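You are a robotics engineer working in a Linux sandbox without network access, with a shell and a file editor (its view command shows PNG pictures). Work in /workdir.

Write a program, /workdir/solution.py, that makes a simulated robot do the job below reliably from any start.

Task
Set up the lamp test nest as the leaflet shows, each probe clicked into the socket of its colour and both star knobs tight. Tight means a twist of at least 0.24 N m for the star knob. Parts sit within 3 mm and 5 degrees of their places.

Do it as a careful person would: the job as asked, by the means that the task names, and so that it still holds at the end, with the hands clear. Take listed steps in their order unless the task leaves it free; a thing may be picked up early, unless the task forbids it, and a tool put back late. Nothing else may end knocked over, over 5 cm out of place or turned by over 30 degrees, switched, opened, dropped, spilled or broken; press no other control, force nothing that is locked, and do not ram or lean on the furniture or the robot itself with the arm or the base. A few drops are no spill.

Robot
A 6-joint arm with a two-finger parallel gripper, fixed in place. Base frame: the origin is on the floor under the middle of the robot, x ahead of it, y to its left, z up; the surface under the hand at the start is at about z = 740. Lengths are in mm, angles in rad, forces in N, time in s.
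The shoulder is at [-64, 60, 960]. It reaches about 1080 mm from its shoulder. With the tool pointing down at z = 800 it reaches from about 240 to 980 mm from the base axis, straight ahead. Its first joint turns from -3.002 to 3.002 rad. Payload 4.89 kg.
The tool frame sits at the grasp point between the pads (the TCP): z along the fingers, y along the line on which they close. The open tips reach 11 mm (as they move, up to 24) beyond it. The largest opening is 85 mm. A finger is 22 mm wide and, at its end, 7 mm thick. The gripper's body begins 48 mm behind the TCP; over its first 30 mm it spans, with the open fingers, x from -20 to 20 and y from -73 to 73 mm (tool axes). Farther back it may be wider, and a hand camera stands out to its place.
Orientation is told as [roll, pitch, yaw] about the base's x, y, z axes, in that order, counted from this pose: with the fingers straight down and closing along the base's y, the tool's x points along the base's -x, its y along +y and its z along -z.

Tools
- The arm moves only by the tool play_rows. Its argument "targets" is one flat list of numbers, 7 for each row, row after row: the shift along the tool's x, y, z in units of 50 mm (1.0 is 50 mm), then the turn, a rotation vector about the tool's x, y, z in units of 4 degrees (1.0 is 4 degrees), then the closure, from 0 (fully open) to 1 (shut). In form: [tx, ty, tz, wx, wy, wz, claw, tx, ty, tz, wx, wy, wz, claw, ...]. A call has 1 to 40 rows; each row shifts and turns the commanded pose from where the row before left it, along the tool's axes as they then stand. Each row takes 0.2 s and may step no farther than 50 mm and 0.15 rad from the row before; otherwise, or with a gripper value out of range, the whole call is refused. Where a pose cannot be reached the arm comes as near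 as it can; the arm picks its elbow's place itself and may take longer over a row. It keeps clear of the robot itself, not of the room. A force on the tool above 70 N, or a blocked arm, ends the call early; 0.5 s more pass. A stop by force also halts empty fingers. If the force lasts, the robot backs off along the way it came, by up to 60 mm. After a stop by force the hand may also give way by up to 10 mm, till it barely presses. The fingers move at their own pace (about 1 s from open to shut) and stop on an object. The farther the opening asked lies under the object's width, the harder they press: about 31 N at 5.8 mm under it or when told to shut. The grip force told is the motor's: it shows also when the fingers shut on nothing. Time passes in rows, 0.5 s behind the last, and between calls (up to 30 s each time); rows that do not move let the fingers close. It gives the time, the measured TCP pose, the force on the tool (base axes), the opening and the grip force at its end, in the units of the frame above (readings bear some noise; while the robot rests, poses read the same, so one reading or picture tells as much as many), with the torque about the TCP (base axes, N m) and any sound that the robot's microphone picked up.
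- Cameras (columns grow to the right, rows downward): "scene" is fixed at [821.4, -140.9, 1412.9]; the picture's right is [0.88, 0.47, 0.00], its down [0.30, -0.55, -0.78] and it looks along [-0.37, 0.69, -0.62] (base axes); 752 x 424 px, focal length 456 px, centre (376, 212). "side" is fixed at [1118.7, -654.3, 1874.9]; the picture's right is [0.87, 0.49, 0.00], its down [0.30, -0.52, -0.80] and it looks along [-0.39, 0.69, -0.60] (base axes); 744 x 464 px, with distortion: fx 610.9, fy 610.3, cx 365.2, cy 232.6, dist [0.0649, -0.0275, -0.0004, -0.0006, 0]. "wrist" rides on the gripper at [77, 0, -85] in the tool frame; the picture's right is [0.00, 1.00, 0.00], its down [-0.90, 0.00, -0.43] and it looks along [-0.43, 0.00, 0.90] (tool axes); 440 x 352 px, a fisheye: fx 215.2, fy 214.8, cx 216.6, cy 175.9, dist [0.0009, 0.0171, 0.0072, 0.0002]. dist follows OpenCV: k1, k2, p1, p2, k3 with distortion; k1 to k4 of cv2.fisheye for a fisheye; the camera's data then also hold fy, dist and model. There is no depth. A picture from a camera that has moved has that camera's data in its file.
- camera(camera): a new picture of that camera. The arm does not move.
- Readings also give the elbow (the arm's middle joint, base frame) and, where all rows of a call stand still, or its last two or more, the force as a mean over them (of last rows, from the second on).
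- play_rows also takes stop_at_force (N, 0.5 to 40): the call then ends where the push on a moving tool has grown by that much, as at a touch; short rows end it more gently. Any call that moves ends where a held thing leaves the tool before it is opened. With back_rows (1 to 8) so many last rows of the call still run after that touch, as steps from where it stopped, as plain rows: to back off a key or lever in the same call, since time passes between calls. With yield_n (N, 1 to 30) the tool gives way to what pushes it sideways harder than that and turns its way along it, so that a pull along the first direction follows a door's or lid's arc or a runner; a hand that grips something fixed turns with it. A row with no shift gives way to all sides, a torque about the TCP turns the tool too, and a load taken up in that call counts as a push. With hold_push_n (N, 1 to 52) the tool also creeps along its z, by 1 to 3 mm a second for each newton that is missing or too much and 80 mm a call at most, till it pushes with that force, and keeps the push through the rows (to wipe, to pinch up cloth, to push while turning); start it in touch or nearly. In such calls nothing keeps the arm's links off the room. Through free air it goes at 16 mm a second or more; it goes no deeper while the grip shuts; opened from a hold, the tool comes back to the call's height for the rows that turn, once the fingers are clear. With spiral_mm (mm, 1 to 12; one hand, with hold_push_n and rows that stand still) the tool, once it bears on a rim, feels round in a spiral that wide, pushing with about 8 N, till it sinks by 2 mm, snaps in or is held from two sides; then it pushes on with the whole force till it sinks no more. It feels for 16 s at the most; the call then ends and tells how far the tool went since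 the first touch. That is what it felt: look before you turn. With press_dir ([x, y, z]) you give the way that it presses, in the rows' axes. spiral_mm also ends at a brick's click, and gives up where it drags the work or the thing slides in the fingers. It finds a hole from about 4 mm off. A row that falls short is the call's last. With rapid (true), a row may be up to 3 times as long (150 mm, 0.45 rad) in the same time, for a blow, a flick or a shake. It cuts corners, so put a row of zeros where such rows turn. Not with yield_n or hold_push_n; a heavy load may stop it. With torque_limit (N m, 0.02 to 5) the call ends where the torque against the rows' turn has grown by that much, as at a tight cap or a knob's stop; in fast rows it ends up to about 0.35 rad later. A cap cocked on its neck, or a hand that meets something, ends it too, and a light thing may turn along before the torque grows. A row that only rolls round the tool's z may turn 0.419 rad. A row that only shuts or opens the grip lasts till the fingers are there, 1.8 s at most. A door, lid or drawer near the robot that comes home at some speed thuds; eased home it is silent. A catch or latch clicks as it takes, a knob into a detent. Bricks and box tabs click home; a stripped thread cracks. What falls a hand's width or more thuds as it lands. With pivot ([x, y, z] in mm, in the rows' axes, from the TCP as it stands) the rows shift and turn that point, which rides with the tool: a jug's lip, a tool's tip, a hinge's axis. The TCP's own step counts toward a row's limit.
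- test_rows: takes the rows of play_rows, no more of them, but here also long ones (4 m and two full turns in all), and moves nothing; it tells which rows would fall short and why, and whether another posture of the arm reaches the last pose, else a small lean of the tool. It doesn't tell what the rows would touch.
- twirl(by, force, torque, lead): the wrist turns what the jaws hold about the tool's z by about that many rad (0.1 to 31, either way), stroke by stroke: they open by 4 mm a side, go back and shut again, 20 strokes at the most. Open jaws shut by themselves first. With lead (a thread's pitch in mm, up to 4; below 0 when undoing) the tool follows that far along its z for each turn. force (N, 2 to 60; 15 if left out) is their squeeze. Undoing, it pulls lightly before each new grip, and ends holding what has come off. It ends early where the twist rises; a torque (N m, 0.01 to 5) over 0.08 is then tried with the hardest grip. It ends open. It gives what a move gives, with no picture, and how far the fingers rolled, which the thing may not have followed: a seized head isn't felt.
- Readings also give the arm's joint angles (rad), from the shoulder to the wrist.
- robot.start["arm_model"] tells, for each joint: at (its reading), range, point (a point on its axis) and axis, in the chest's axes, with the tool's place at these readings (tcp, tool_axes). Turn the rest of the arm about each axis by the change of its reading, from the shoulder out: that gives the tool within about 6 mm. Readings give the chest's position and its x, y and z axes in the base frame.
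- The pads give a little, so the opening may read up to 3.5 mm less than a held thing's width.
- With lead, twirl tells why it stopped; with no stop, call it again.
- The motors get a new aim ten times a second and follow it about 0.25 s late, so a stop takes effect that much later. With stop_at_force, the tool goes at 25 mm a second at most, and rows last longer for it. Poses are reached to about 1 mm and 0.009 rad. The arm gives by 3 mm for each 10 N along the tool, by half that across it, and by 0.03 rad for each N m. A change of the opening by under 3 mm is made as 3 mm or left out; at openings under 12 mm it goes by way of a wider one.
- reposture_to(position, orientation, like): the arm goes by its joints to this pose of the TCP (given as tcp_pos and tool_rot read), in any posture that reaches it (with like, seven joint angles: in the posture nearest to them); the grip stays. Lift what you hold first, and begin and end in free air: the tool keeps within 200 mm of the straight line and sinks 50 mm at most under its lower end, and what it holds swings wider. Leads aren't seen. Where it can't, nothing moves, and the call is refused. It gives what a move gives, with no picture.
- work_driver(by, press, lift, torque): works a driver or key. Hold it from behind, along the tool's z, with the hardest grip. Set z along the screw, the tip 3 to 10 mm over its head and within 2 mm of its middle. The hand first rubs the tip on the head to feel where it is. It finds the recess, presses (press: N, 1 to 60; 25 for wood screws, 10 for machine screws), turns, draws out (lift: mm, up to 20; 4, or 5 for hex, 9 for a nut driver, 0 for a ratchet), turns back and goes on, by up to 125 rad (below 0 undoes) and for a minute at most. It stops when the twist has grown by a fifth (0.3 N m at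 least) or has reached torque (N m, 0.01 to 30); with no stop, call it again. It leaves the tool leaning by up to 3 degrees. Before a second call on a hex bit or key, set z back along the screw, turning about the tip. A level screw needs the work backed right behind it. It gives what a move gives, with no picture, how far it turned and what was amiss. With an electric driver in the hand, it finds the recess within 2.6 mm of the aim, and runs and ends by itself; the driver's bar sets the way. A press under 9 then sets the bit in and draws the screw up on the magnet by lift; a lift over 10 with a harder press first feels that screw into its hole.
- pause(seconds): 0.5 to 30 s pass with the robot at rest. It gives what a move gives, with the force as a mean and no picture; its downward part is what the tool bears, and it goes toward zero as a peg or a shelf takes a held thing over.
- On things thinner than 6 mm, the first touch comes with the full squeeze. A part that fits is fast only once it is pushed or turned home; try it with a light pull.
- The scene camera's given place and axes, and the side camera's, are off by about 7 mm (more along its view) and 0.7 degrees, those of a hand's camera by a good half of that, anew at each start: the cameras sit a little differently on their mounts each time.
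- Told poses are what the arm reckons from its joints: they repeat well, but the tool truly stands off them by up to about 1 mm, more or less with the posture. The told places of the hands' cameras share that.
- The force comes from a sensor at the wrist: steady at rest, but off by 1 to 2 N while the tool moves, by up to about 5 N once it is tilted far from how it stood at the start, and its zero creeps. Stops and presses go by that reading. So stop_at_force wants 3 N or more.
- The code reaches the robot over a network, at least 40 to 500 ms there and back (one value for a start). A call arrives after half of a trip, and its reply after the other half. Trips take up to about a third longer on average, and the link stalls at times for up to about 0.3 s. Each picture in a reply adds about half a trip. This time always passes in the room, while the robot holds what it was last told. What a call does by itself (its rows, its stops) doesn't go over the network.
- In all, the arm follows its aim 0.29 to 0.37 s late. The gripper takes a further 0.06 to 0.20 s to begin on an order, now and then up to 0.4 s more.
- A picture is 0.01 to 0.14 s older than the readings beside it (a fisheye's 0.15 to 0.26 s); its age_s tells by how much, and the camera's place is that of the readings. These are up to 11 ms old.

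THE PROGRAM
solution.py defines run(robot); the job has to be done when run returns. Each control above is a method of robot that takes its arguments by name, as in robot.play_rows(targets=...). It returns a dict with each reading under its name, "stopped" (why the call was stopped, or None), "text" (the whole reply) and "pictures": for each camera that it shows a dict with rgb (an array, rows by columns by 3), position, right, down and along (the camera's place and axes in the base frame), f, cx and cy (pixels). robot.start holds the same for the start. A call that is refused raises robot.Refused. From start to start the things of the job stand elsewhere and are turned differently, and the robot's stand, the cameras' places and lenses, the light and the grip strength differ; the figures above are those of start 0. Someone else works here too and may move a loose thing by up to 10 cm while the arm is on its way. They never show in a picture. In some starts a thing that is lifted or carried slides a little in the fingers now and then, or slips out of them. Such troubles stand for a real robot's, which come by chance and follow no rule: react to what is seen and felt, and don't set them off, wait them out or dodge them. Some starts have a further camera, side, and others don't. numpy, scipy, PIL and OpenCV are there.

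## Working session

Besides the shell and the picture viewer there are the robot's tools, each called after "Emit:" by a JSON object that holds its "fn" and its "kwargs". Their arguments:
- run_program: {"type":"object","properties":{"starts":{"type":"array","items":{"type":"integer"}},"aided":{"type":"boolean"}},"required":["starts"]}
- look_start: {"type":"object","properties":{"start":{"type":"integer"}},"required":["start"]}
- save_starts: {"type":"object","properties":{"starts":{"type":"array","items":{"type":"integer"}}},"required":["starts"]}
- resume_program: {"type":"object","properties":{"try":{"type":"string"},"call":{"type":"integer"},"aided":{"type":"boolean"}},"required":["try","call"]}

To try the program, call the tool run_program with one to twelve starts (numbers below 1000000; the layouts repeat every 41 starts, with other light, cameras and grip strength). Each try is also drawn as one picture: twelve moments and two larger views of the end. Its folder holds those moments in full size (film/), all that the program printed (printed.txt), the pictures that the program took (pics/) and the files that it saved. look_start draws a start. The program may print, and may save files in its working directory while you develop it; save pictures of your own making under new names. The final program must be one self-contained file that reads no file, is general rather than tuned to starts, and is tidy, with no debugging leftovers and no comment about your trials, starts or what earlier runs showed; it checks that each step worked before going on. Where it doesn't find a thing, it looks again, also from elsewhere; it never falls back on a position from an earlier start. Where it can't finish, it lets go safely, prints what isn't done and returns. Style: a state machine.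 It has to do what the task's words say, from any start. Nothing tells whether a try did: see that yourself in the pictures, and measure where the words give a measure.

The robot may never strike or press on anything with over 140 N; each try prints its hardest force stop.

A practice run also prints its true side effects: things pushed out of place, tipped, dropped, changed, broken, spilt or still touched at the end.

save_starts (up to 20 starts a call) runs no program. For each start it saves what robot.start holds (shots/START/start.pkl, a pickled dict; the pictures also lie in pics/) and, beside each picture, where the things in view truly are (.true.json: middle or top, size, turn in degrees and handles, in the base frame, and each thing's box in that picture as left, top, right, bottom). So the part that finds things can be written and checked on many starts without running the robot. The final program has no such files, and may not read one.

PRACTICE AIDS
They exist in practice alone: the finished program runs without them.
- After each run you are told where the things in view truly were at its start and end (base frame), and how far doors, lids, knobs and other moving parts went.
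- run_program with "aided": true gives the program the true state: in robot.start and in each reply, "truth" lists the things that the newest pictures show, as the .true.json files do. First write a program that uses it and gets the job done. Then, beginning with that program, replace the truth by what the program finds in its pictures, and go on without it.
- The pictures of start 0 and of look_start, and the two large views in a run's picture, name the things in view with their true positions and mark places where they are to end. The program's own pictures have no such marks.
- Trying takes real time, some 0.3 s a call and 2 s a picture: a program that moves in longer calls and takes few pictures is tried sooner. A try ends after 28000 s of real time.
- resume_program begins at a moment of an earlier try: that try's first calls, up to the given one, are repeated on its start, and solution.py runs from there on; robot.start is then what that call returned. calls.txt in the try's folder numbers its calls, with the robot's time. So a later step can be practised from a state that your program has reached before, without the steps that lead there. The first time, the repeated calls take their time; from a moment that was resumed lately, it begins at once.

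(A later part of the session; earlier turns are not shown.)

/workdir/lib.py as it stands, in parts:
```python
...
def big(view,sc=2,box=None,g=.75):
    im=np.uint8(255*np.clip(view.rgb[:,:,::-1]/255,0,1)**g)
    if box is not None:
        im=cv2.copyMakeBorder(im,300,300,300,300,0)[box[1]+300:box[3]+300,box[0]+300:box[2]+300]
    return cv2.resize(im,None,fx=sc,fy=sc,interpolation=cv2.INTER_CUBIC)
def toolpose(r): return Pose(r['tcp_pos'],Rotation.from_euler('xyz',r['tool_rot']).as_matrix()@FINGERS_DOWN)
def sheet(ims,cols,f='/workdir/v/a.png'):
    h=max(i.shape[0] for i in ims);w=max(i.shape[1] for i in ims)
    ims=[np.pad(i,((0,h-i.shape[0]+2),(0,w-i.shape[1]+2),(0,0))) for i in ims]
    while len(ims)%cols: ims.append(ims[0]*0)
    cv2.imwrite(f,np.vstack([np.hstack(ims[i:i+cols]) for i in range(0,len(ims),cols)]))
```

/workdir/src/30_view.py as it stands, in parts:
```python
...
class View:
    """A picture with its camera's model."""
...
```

```bash
cd /workdir; cat src/20_arm.py src/30_view.py src/40_plate.py lib.py
```

```text
# ---------------------------------------------------------------- the arm

class Setback(Exception):
    """A step did not work out; the state machine decides how to go on."""


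class Kinematics:
    """The arm's chain, from robot.start["arm_model"]."""

    def __init__(self, start):
        model = start["arm_model"]
        chest = Pose(start["chest position"], np.array(start["chest axes"]).T)
        self.live = [i for i, (low, high) in enumerate(model["range"]) if high > low]
        self.at = np.array(model["at"])[self.live]
        self.range = np.array(model["range"])[self.live]
        self.points = chest(np.array(model["point"])[self.live])
        self.axes = np.array([unit(chest.R @ model["axis"][i]) for i in self.live])
        self.tool = chest @ Pose(model["tcp"], Rotation.from_matrix(np.array(model["tool_axes"]).T).as_matrix())
        self.foot = self.points[0]

    def forward(self, q):
        """The tool's pose, and each joint's point and axis."""
        R, p, points, axes = np.eye(3), np.zeros(3), [], []
        for point, axis, turn in zip(self.points, self.axes, q - self.at):
            points.append(p + R @ point)
            axes.append(R @ axis)
            R = R @ spin(axis * turn)
            p = points[-1] - R @ point
        return Pose(p, R) @ self.tool, np.array(points), np.array(axes)

    def solve(self, pose, q):
        """Joint angles near q that reach the pose with room to spare, else None."""
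        for _ in range(25):
            tool, points, axes = self.forward(q)
            error = np.r_[pose.p - tool.p, 300 * cv2.Rodrigues(pose.R @ tool.R.T)[0].ravel()]
            if np.linalg.norm(error) < 0.5:
                within = (q > self.range[:, 0] + 0.08).all() and (q < self.range[:, 1] - 0.08).all()
                return q if within and q[2] > 0.4 and abs(math.sin(q[4])) > 0.3 else None
            J = np.vstack([np.cross(axes, tool.p - points).T, 300 * axes.T])
            step = np.linalg.solve(J.T @ J + 30 * np.eye(6), J.T @ error)
            q = q + step * min(1.0, 0.4 / np.abs(step).max())
        return None

    def split(self, pose):
        """The tool's lean (a rotation vector) and its yaw, counted so that the wrist stays in its range."""
        lean = swing(-Z, pose.R[:, 2])
        ahead = bearing(pose.p - 240 * pose.R[:, 2] - self.foot) - 0.2
        yaw = bearing(-(spin(-lean) @ pose.R)[:, 0])
        return lean, ahead + wrap(yaw - ahead)

    def between(self, a, b, stride, turn):
        """Poses along the straight way from a to b."""
        (lean_a, yaw_a), (lean_b, yaw_b) = self.split(a), self.split(b)
        angle = abs(yaw_b - yaw_a) + np.linalg.norm(lean_b - lean_a)
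        count = max(1, math.ceil(np.linalg.norm(b.p - a.p) / stride), math.ceil(angle / turn))
        return [Pose(a.p + t * (b.p - a.p), spin(lean_a + t * (lean_b - lean_a)) @ hand(yaw_a + t * (yaw_b - yaw_a)))
                for t in np.arange(1, count + 1) / count]


class Arm:
    """Moves in the base frame, on top of the robot's rows."""

    def __init__(self, robot):
        self.robot = robot
        self.kin = Kinematics(robot.start)
        self.read(robot.start)
        self.aim, self.settled = self.pose, 1
        self.closure = min(1.0, max(0.0, 1 - self.opening / FULL_OPENING))

    def read(self, reply):
        self.reply = reply
        self.pose = Pose(reply["tcp_pos"], Rotation.from_euler("xyz", reply["tool_rot"]).as_matrix() @ FINGERS_DOWN)
        self.q = np.array(reply["joint angles"])[self.kin.live]
        self.opening = reply["opening"]
        self.force = np.array(reply.get("mean force", reply["force"]))
        self.stopped = reply["stopped"]
        self.text = reply["text"]

    def call(self, control, **options):
        """Runs a control that chooses its own way; the aim is then where the tool stands."""
        self.read(getattr(self.robot, control)(**options))
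        self.aim, self.settled = self.pose, 1

    def rows(self, poses):
        rows, last = [], self.aim
        for pose in poses:
            step = last.inv() @ pose
            rows += [*(step.p / 50), *(rotvec_of(step.R) / math.radians(4)), self.closure]
            last = pose
        return [float(value) for value in rows]

    def follow(self, poses, **guard):
        """Plays the poses; false if the robot stopped on the way."""
        for first in range(0, len(poses), 40):
            batch, start = poses[first:first + 40], self.aim
            self.read(self.robot.play_rows(targets=self.rows(batch), **guard))
            end = batch[-1]
            miss = end.inv() @ self.pose
            if self.stopped or np.linalg.norm(miss.p) > 3:
                way = unit(end.p - start.p)
                on_line = Pose(start.p + way * ((self.pose.p - start.p) @ way), start.R)
                straight = np.linalg.norm(on_line.p - self.pose.p) < 2.5 and np.allclose(start.R, end.R, atol=1e-3)
                self.aim, self.settled = (on_line, self.settled) if straight else (self.pose, 1)
                if self.stopped:
                    return False
            elif np.linalg.norm(end.p - start.p) > 8 and not guard:
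                self.settled += 1
                self.aim = end @ Pose(miss.p / self.settled, spin(rotvec_of(miss.R) / self.settled))
            else:
                self.aim = end
        return True

    def move(self, *stations, stride=36.0, turn=0.12):
        """A free move through the stations, eased at its end."""
        poses, last = [], self.aim
        for station in stations:
            poses += self.kin.between(last, station, stride, turn)
            last = station
        before = poses[-2] if len(poses) > 1 else self.aim
        poses[-1:] = self.kin.between(before, last, stride / 2, turn / 2) + [last]
        if not self.follow(poses):
            raise Setback("the arm was stopped on its way: " + str(self.stopped))

    def feel(self, goal, force, stride=5.0):
        """A guarded straight move; true if the tool touched something before the goal."""
        return not self.follow(self.kin.between(self.aim, goal, stride, 0.05), stop_at_force=force)

    def press(self, way, force, seconds=1.0, **options):
        """Pushes along a direction of the base frame with a steady force."""
        still = self.rows([self.aim] * math.ceil(seconds / 0.2))
        self.call("play_rows", targets=still, hold_push_n=force, press_dir=[float(v) for v in way @ self.aim.R], **options)

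    def set_opening(self, width):
        self.closure = min(1.0, max(0.0, 1 - width / FULL_OPENING))
        self.follow([self.aim])

    def rest(self, seconds=0.5):
        self.read(self.robot.pause(seconds=seconds))
# ---------------------------------------------------------------- pictures

Paint = collections.namedtuple("Paint", "test edge")


def hue(low, high, saturation):
    return lambda h, s, v: ((h - low) % 360 < high - low) & (s > saturation) & (v > 18)


# test: which pixels have the paint; edge: a mix of red, green and blue that drops at its outline.
PAINTS = {
    "mat": Paint(hue(158, 196, 0.2), (-1, 0.5, 0.5)),
    "blue": Paint(hue(203, 245, 0.45), (0, -1, 1)),
    "green": Paint(hue(95, 155, 0.38), (0, 1, -1)),
    "yellow": Paint(hue(36, 85, 0.4), (0.3, 0.7, -1)),
    "gold": Paint(hue(30, 110, 0.25), (0.7, 0.3, -1)),
    "orange": Paint(hue(15, 38, 0.45), (1, 0, -1)),
    "red": Paint(hue(-20, 13, 0.4), (1, -1, 0)),
    "white": Paint(lambda h, s, v: (s < 0.2) & (v > 70), (1, 0, 0)),
    "black": Paint(lambda h, s, v: ((s < 0.22) & (v < 105)) | (v < 32), (0, -1, 0)),
}
MAT_COLOUR = np.array([58.0, 100.0, 98.0], np.float32)


def balanced(rgb):
    """Takes out exposure and colour cast, by the bench's green mat."""
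    red, green, blue = rgb[::3, ::3].reshape(-1, 3).T
    mat = (green > 1.3 * red) & (green > 30) & (np.abs(blue - 0.96 * green) < 0.2 * green)
    if mat.sum() < 300:
        return rgb
    return rgb * (MAT_COLOUR / np.median([red[mat], green[mat], blue[mat]], axis=1)).astype(np.float32)


class View:
    """A picture with its camera's model."""

    def __init__(self, picture, mount=None, tool=None, opening=None):
        axes = np.array([picture["right"], picture["down"], picture["along"]]).T
        self.told = Pose(picture["position"], Rotation.from_matrix(axes).as_matrix())
        self.pose = self.told @ mount if mount else self.told
        self.focal = np.array([picture["f"], picture.get("fy", picture["f"])])
        self.centre = np.array([picture["cx"], picture["cy"]])
        self.fisheye = picture.get("model") == "fisheye"
        self.dist = np.array(picture.get("dist", [0.0] * 5), float)
        self.mount, self.tool, self.opening = mount, tool, opening
        self.rgb = balanced(np.asarray(picture["rgb"], np.float32))
        self.soft = cv2.GaussianBlur(self.rgb, (0, 0), 0.7)
        self.masks = {}

    @property
    def clear(self):
        """The pixels that show the room, not the hand or the lens's dark rim."""
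        if "clear" not in self.masks:
            rows, columns = np.indices(self.rgb.shape[:2])
            clear = (rows > 1) & (columns > 1) & (rows < rows.max() - 1) & (columns < columns.max() - 1)
            if self.fisheye:
                clear &= np.hypot(columns - self.centre[0], rows - self.centre[1]) < 1.02 * self.focal[0]
                clear &= rows < self.centre[1] + 0.58 * self.focal[1]
                clear &= ~self.silhouette(finger_shapes(round(self.opening)), self.tool, 3 if self.mount else 12)
            self.masks["clear"] = clear
        return self.masks["clear"]

    def shows(self, paint):
        """The pixels of that paint."""
        if paint not in self.masks:
            if "hsv" not in self.masks:
                self.masks["hsv"] = cv2.split(cv2.cvtColor(self.soft, cv2.COLOR_RGB2HSV))
            self.masks[paint] = PAINTS[paint].test(*self.masks["hsv"])
        return self.masks[paint]

    def sample(self, image, pixels, order=1):
        return map_coordinates(image, [pixels[..., 1], pixels[..., 0]], order=order, output=np.float32, prefilter=False)

    def project(self, points, pose=None):
        q = (pose or self.pose).local(np.reshape(points, (-1, 3)))
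        off = np.hypot(q[:, 0], q[:, 1]) + 1e-9
        angle = np.arctan2(off, q[:, 2])
        if self.fisheye:
            a = np.minimum(angle, 1.5) ** 2
            k = self.dist
            radius = angle * (1 + a * (k[0] + a * (k[1] + a * (k[2] + a * k[3]))))
        else:
            radius = np.tan(np.minimum(angle, 1.3))
            a = np.minimum(radius, 1.0) ** 2
            radius = radius * (1 + a * (self.dist[0] + a * self.dist[1]))
        return q[:, :2] * (radius / off)[:, None] * self.focal + self.centre

    def rays(self, pixels):
        pixels = np.array(pixels, float).reshape(-1, 1, 2)
        K = np.array([[self.focal[0], 0, self.centre[0]], [0, self.focal[1], self.centre[1]], [0, 0, 1]])
        flat = (cv2.fisheye if self.fisheye else cv2).undistortPoints(pixels, K, self.dist).reshape(-1, 2)
        return np.c_[flat, np.ones(len(flat))] @ self.pose.R.T

    def on_level(self, pixels, z):
        rays = self.rays(pixels)
        return self.pose.p + rays * (z - self.pose.p[2]) / np.minimum(rays[:, 2:], -1e-6)

    def rim(self, corners):
        """The corners, in order, that bound a convex shape as seen from the camera."""
        rays = corners - self.pose.p
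        along = unit((rays / np.linalg.norm(rays, axis=1)[:, None]).mean(0))
        q = rays @ spin(swing(Z, along))
        flat = q[:, :2] / np.maximum(q[:, 2:], 1e-3)
        return cv2.convexHull(flat.astype(np.float32), returnPoints=False).ravel()

    def polygon(self, corners):
        ring = corners[self.rim(corners)]
        t = np.arange(1 if len(ring) > 16 else 8)[None, :, None] / 8
        return self.project(ring[:, None] * (1 - t) + np.roll(ring, -1, 0)[:, None] * t)

    def silhouette(self, shapes, pose, grow=0):
        mask = np.zeros(self.rgb.shape[:2], np.uint8)
        for shape in shapes:
            cv2.fillPoly(mask, [np.round(self.polygon(pose(shape.corners)) * 16).astype(np.int32)], 1, shift=4)
        return cv2.dilate(mask, np.ones((2 * grow + 1,) * 2, np.uint8)) > 0


class Chart:
    """A top-down map of a level, put together from pictures."""

    def __init__(self, frame, u, v, cell):
        self.frame, self.cell, self.corner = frame, cell, np.array([u[0], v[0]], float)
        grid = np.stack(np.meshgrid(np.arange(*u, cell), np.arange(*v, cell)), -1)
        self.shape = grid.shape[:2]
        self.points = frame(np.c_[grid.reshape(-1, 2), np.zeros(grid.size // 2)])

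    def shares(self, views, z, paints):
        """For each paint the share of the views that show it at each cell, and the weight of those views."""
        points = np.c_[self.points[:, :2], np.full(len(self.points), z)]
        total, sums = np.zeros(self.shape), np.zeros((len(paints),) + self.shape)
        for view in views:
            pixels = view.project(points).astype(np.float32).reshape(self.shape + (2,))

            def spread(mask):
                return cv2.remap(mask.astype(np.float32), pixels, None, cv2.INTER_LINEAR)

            reach = np.linalg.norm(points - view.pose.p, axis=1).reshape(self.shape)
            weight = spread(view.clear) * (view.focal[0] / reach * (view.pose.p[2] - z) / reach) ** 3
            total += weight
            sums += [weight * spread(view.shows(paint)) for paint in paints]
        return sums / (total + 1e-6), total

    def match(self, layers, yaws):
        """Slides patterns, given as (map, points, weight), over the chart; gives each cell's best score and yaw."""
        best, turned = np.full(self.shape, -9.0), np.zeros(self.shape)
        half = int(max(np.linalg.norm(points, axis=1).max() for _, points, _ in layers) / self.cell) + 2
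        for yaw in yaws:
            score = 0
            for layer, points, weight in layers:
                kernel = np.zeros((2 * half + 1,) * 2, np.float32)
                cells = np.round(points @ spin(Z * yaw)[:2, :2].T / self.cell).astype(int) + half
                np.add.at(kernel, (cells[:, 1], cells[:, 0]), weight / len(points))
                score = score + cv2.filter2D(layer.astype(np.float32), -1, kernel, borderType=cv2.BORDER_CONSTANT)
            turned[score > best] = yaw
            best = np.maximum(best, score)
        return best, turned

    def peaks(self, best, turned, z, count, apart):
        """The best matches as (score, pose)."""
        best, found = best.ravel().copy(), []
        for _ in range(count):
            i = best.argmax()
            found.append((best[i], Pose([*self.points[i, :2], z], self.frame.R @ spin(Z * turned.ravel()[i]))))
            best[np.linalg.norm(self.points - self.points[i], axis=1) < apart] = -9
        return found


def patch(u, v, step=2.0):
    """Points that fill a rectangle."""
    return np.stack(np.meshgrid(np.arange(u[0], u[1] + 0.1, step), np.arange(v[0], v[1] + 0.1, step)), -1).reshape(-1, 2)


def border(half_u, half_v, gap, width):
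    """Points in a band round a rectangle."""
    points = patch((-half_u - gap - width, half_u + gap + width), (-half_v - gap - width, half_v + gap + width))
    return points[(np.abs(points) > [half_u + gap, half_v + gap]).any(1)]
# ---------------------------------------------------------------- the plate

def spot_plate(views, mat_z):
    """The plate's rough pose: a white oblong on the mat with a blue, a yellow and a green socket."""
    chart = Chart(Pose(np.zeros(3)), (-300, 1200), (-900, 1200), 5.0)
    found = []
    for view in views:
        (white, mat), _ = chart.shares([view], mat_z + PLATE_THICK, ["white", "mat"])
        colours, _ = chart.shares([view], mat_z + PLATE_THICK + 10, COLOURS)
        layers = [(white, patch((-165, 165), (-55, 55), 5), 0.4), (mat, border(172, 62, 8, 16), 0.4)]
        for colour, (u, v) in zip(colours, SOCKETS):
            layers.append((cv2.dilate(colour, np.ones((3, 3))), np.array([[u, v]]), 0.2 / 3))
        found += chart.peaks(*chart.match(layers, np.radians(np.arange(0, 360, 5))), mat_z + PLATE_THICK, 1, 1)
    score, pose = max(found, key=lambda match: match[0])
    return pose if score > 0.75 else None
import glob,pickle
for _f in sorted(glob.glob('/workdir/src/*.py')): exec(compile(open(_f).read(),_f,'exec'))
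STD={'stopped','text','time','tcp_pos','tool_rot','force','moment','opening','grasp_force','joint angles','elbow','chest position','chest axes',"joints allow a turn about the tool's z of",'mean force','pictures','truth'}
def rep(a,n,full=False):
    r=a.reply
    print(n,r['time'],r['tcp_pos'],r['tool_rot'],'F',r['force'],'M',r['moment'],'o',r['opening'],r['grasp_force'],(r['stopped'] or '')[:150],{k:str(v)[:200] for k,v in r.items() if k not in STD and not k.startswith('stopped')})
def snap(a,name,cam='wrist'):
    r=a.robot.camera(camera=cam)
    pickle.dump(dict(pic=r['pictures'][cam],reply={k:v for k,v in a.reply.items() if k!='pictures'},truth=r.get('truth')),open(name+'.pkl','wb'))
def draw(im,view,shapes,pose,col=(0,255,255),sc=1,off=(0,0)):
    for s in shapes:
        q=(view.polygon(pose(s.corners))-off+.5)*sc-.5
        cv2.polylines(im,[np.round(q*16).astype(np.int32)],True,col,1,cv2.LINE_AA,4)
def big(view,sc=2,box=None,g=.75):
    im=np.uint8(255*np.clip(view.rgb[:,:,::-1]/255,0,1)**g)
    if box is not None:
        im=cv2.copyMakeBorder(im,300,300,300,300,0)[box[1]+300:box[3]+300,box[0]+300:box[2]+300]
    return cv2.resize(im,None,fx=sc,fy=sc,interpolation=cv2.INTER_CUBIC)
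def toolpose(r): return Pose(r['tcp_pos'],Rotation.from_euler('xyz',r['tool_rot']).as_matrix()@FINGERS_DOWN)
def sheet(ims,cols,f='/workdir/v/a.png'):
    h=max(i.shape[0] for i in ims);w=max(i.shape[1] for i in ims)
    ims=[np.pad(i,((0,h-i.shape[0]+2),(0,w-i.shape[1]+2),(0,0))) for i in ims]
    while len(ims)%cols: ims.append(ims[0]*0)
    cv2.imwrite(f,np.vstack([np.hstack(ims[i:i+cols]) for i in range(0,len(ims),cols)]))
```

View /workdir/start0/pics/000_scene.png

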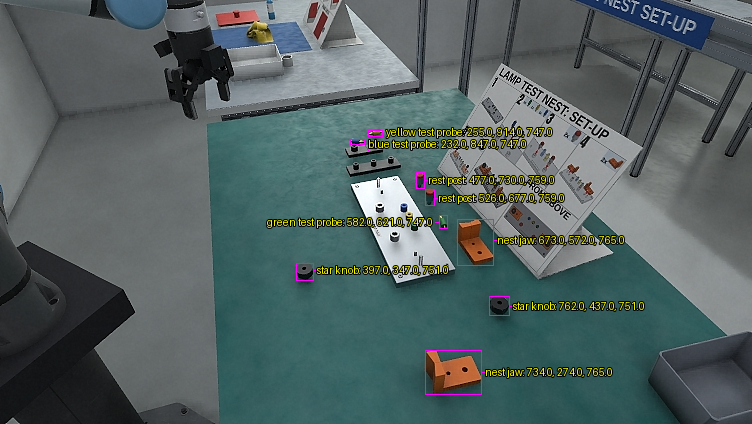

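```bash
cd /workdir; cat solution.py; cat ba.py; cat tr.py; ls runs runs/012_start7; python3 -c "
import pickle
d=pickle.load(open('runs/012_start7/s0.pkl','rb'))
for t in d['truth']: print(t)
"
```

```text
import sys; sys.path.insert(0,'/workdir')
from lib import *
CAM=np.array([77,0,-85.]); AL=np.array([-.43,0,.9])
def gaze(target,dist,yaw,lean):
    R=hand(yaw,lean); return Pose(target-R@(CAM+AL*dist),R)
def run(robot):
    a=Arm(robot); d=np.radians
    P=spot_plate([View(robot.start['pictures']['scene'])],740); y=bearing(P.R[:,1])
    pickle.dump(dict(start=robot.start,plate=(P.p,P.R)),open('start.pkl','wb'))
    def look(n,g):
        a.move(g); snap(a,n)
    for i,(yaw,lean,dist) in enumerate([(0,0,230),(0,20,210),(90,0,230),(90,-20,250),(-90,0,230),(0,-22,240)]):
        look('c%d'%i,gaze(P([0,0,0]),dist,y+d(yaw),d(lean)))
    for i,(u,v) in enumerate([(0,-130),(-330,-110),(-300,120),(0,130),(330,130),(330,-110)]):
        look('s%d'%i,gaze(P([u,v,-16]),350,y,d(-5 if v>0 else -18)))
import numpy as np,cv2,pickle,glob
from scipy.spatial.transform import Rotation as Rot
from scipy.optimize import least_squares
from scipy.ndimage import map_coordinates
def axes(p):
    A=np.array([p['right'],p['down'],p['along']]).T
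    U,_,V=np.linalg.svd(A); return U@V
def proj(p,P,d=np.zeros(6),e=np.zeros(6),k=np.zeros(4)):
    A=axes(p);o=np.array(p['position'])+A@d[:3]+e[:3];A=Rot.from_rotvec(e[3:]).as_matrix()@A@Rot.from_rotvec(d[3:]).as_matrix()
    q=(P-o)@A; r=np.hypot(q[:,0],q[:,1])+1e-9; t=np.arctan2(r,q[:,2]); D=p['dist']
    td=t*(1+(D[0]+k[3])*t**2+D[1]*t**4+D[2]*t**6+D[3]*t**8)
    return np.c_[(p['f']+k[0])*td*q[:,0]/r+p['cx']+k[1],(p['fy']+k[0])*td*q[:,1]/r+p['cy']+k[2]]
def outline(L,W,n=60):
    s=np.linspace(-.47,.47,n);t=np.linspace(-.45,.45,n//2);P=[];N=[]
    for g in(-1,1):
        P+=[np.c_[s*L,0*s+g*W/2,0*s],np.c_[0*t+g*L/2,t*W,0*t]];N+=[np.tile([0,g,0],(n,1)),np.tile([g,0,0],(n//2,1))]
    return np.vstack(P),np.vstack(N)*1.
def place(x,P): return P@Rot.from_euler('z',x[3]).as_matrix().T+x[:3]
if __name__=='__main__':
    pics=[pickle.load(open(f,'rb'))['pic'] for f in sorted(glob.glob('runs/007_start0/c*.pkl'))]
    n=len(pics)
    x=np.r_[487,582,752,np.radians(-45),345,125,np.zeros(6),np.zeros(4),np.zeros(6*n)]
    for it,rng in enumerate((14,8,4,3,3,3)):
        obs=[]
        for i,p in enumerate(pics):
            P,N=outline(x[4],x[5]);e=x[16+6*i:22+6*i];f=lambda Q:proj(p,place(x,Q),x[6:12],e,x[12:16])
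            a=f(P);T=np.cross(N,[0,0,1]);t=f(P+T)-a;nn=np.c_[t[:,1],-t[:,0]];nn/=np.linalg.norm(nn,axis=1)[:,None];nn*=np.sign(((f(P+N)-a)*nn).sum(1))[:,None]
            s=np.arange(-rng,rng+.01,.25);q=a[:,None]+s[None,:,None]*nn[:,None]
            im=cv2.GaussianBlur(p['rgb'][:,:,0].astype(np.float32),(0,0),.8)
            v=map_coordinates(im,[q[...,1],q[...,0]],order=3,mode='nearest');g=-np.gradient(v,axis=1)*4
            k=g[:,1:-1].argmax(1)+1;j=np.arange(len(k));o=s[k]+.25*.5*(g[j,k-1]-g[j,k+1])/(g[j,k-1]-2*g[j,k]+g[j,k+1]-1e-9)
            ok=(g[j,k]>12)&(abs(o)<rng-.3)&(a[:,0]>8)&(a[:,0]<432)&(a[:,1]>8)&(a[:,1]<215)&(np.hypot(a[:,0]-216,a[:,1]-176)<215)
            obs.append((ok,(a+o[:,None]*nn)[ok],nn[ok]))
        free=np.r_[np.arange(12)] if it<4 else np.r_[np.arange(12),np.arange(16,len(x))] if it<5 else np.arange(len(x))
        def res(y,pr=False):
            z=x.copy();z[free]=y;P,_=outline(z[4],z[5]);P=place(z,P);r=[]
            for i,(p,(ok,m,nn)) in enumerate(zip(pics,obs)):
                r.append(((proj(p,P[ok],z[6:12],z[16+6*i:22+6*i],z[12:16])-m)*nn).sum(1))
            if pr: print(np.round([np.median(abs(a)) for a in r],2))
            return np.r_[np.concatenate(r),(z[16:].reshape(-1,6)/[.5,.5,.5,.001,.001,.001]).ravel()*.15]
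        x[free]=least_squares(res,x[free],loss='soft_l1',f_scale=.3,x_scale='jac',max_nfev=15).x
        print(x[:6].round(3),x[6:9].round(2),np.degrees(x[9:12]).round(2),x[12:16].round(3));res(x[free],True)
        if it==4: np.save('x0.npy',x); print((x[16:].reshape(-1,6)*[1,1,1,57,57,57]).round(2))
import json,glob,pickle
def truth(i):
    T={}
    for f in sorted(glob.glob(f'shots/{i}/pics/*.true.json')):
        for t in json.load(open(f))['things']:
            T[(t['name'],tuple(t['centre']))]=t
    return sorted(T.values(),key=lambda t:t['name'])
runs:
002_start1
005_start0
006_start0
007_start0
008_start0
009_start0
010_start41
011_start0
011_start123
011_start164
011_start205
011_start246
011_start287
011_start328
011_start82
012_start1
012_start10
012_start19
012_start27
012_start3
012_start5
012_start7
012_start8

runs/012_start7:
c0.pkl
c1.pkl
c2.pkl
c3.pkl
c4.pkl
c5.pkl
calls.txt
film
film.png
pics
printed.txt
s0.pkl
s1.pkl
s2.pkl
s3.pkl
s4.pkl
s5.pkl
solution.py
start.pkl
{'name': 'rest post', 'centre': [606.0, 738.0, 759.0], 'size': [20.0, 20.0, 38.0], 'yaw': 128.0, 'tilt': 0, 'foot_top_z': [740.0, 778.0]}
{'name': 'nest jaw', 'centre': [870.0, 278.0, 765.0], 'size': [80.0, 44.0, 50.0], 'yaw': 36.0, 'tilt': 0, 'foot_top_z': [740.0, 790.0]}
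{'name': 'rest post', 'centre': [281.0, 615.0, 750.0], 'size': [20.0, 20.0, 38.0], 'yaw': -19.0, 'tilt': 90, 'foot_top_z': [738.0, 762.0]}
{'name': 'nest jaw', 'centre': [1005.0, 257.0, 765.0], 'size': [80.0, 44.0, 50.0], 'yaw': 131.0, 'tilt': 0, 'foot_top_z': [740.0, 790.0]}
{'name': 'blue test probe', 'centre': [558.0, 771.0, 747.0], 'size': [14.0, 14.0, 42.0], 'yaw': 55.0, 'tilt': 90, 'foot_top_z': [740.0, 754.0]}
{'name': 'yellow test probe', 'centre': [541.0, 811.0, 747.0], 'size': [14.0, 14.0, 42.0], 'yaw': -63.0, 'tilt': 90, 'foot_top_z': [740.0, 754.0]}
{'name': 'green test probe', 'centre': [484.0, 508.0, 747.0], 'size': [14.0, 14.0, 42.0], 'yaw': 59.0, 'tilt': 90, 'foot_top_z': [740.0, 754.0]}
{'name': 'star knob', 'centre': [816.0, 480.0, 751.0], 'size': [34.0, 34.0, 23.0], 'yaw': -79.0, 'tilt': 0, 'foot_top_z': [740.0, 763.0]}
{'name': 'star knob', 'centre': [624.0, 362.0, 751.0], 'size': [34.0, 34.0, 23.0], 'yaw': 74.0, 'tilt': 0, 'foot_top_z': [740.0, 763.0]}
{'name': 'probe rack', 'centre': [477.0, 683.0, 752.0], 'size': [40.0, 140.0, 25.0], 'yaw': -45.0, 'tilt': 0, 'foot_top_z': [740.0, 765.0]}
{'name': 'post rack', 'centre': [327.0, 674.0, 752.0], 'size': [40.0, 100.0, 25.0], 'yaw': -36.0, 'tilt': 0, 'foot_top_z': [740.0, 765.0]}
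{'name': 'leaflet', 'centre': [903.0, 613.0, 873.0], 'size': [420.0, 193.0, 265.0], 'yaw': -40.0, 'tilt': 0, 'foot_top_z': [740.0, 1005.0]}
```

```bash
cd /workdir; cat > t2.py <<'E'
from lib import *
import sys
ims=[]
for s in sys.argv[1:]:
  for i in range(6):
    d=pickle.load(open(f'runs/012_start{s}/s{i}.pkl','rb'))
    v=View(d['pic'],None,toolpose(d['reply']),85)
    ims.append(big(v,1.3))
sheet(ims,3)
E
python3 t2.py 7 19
```

```text
(no output)
```

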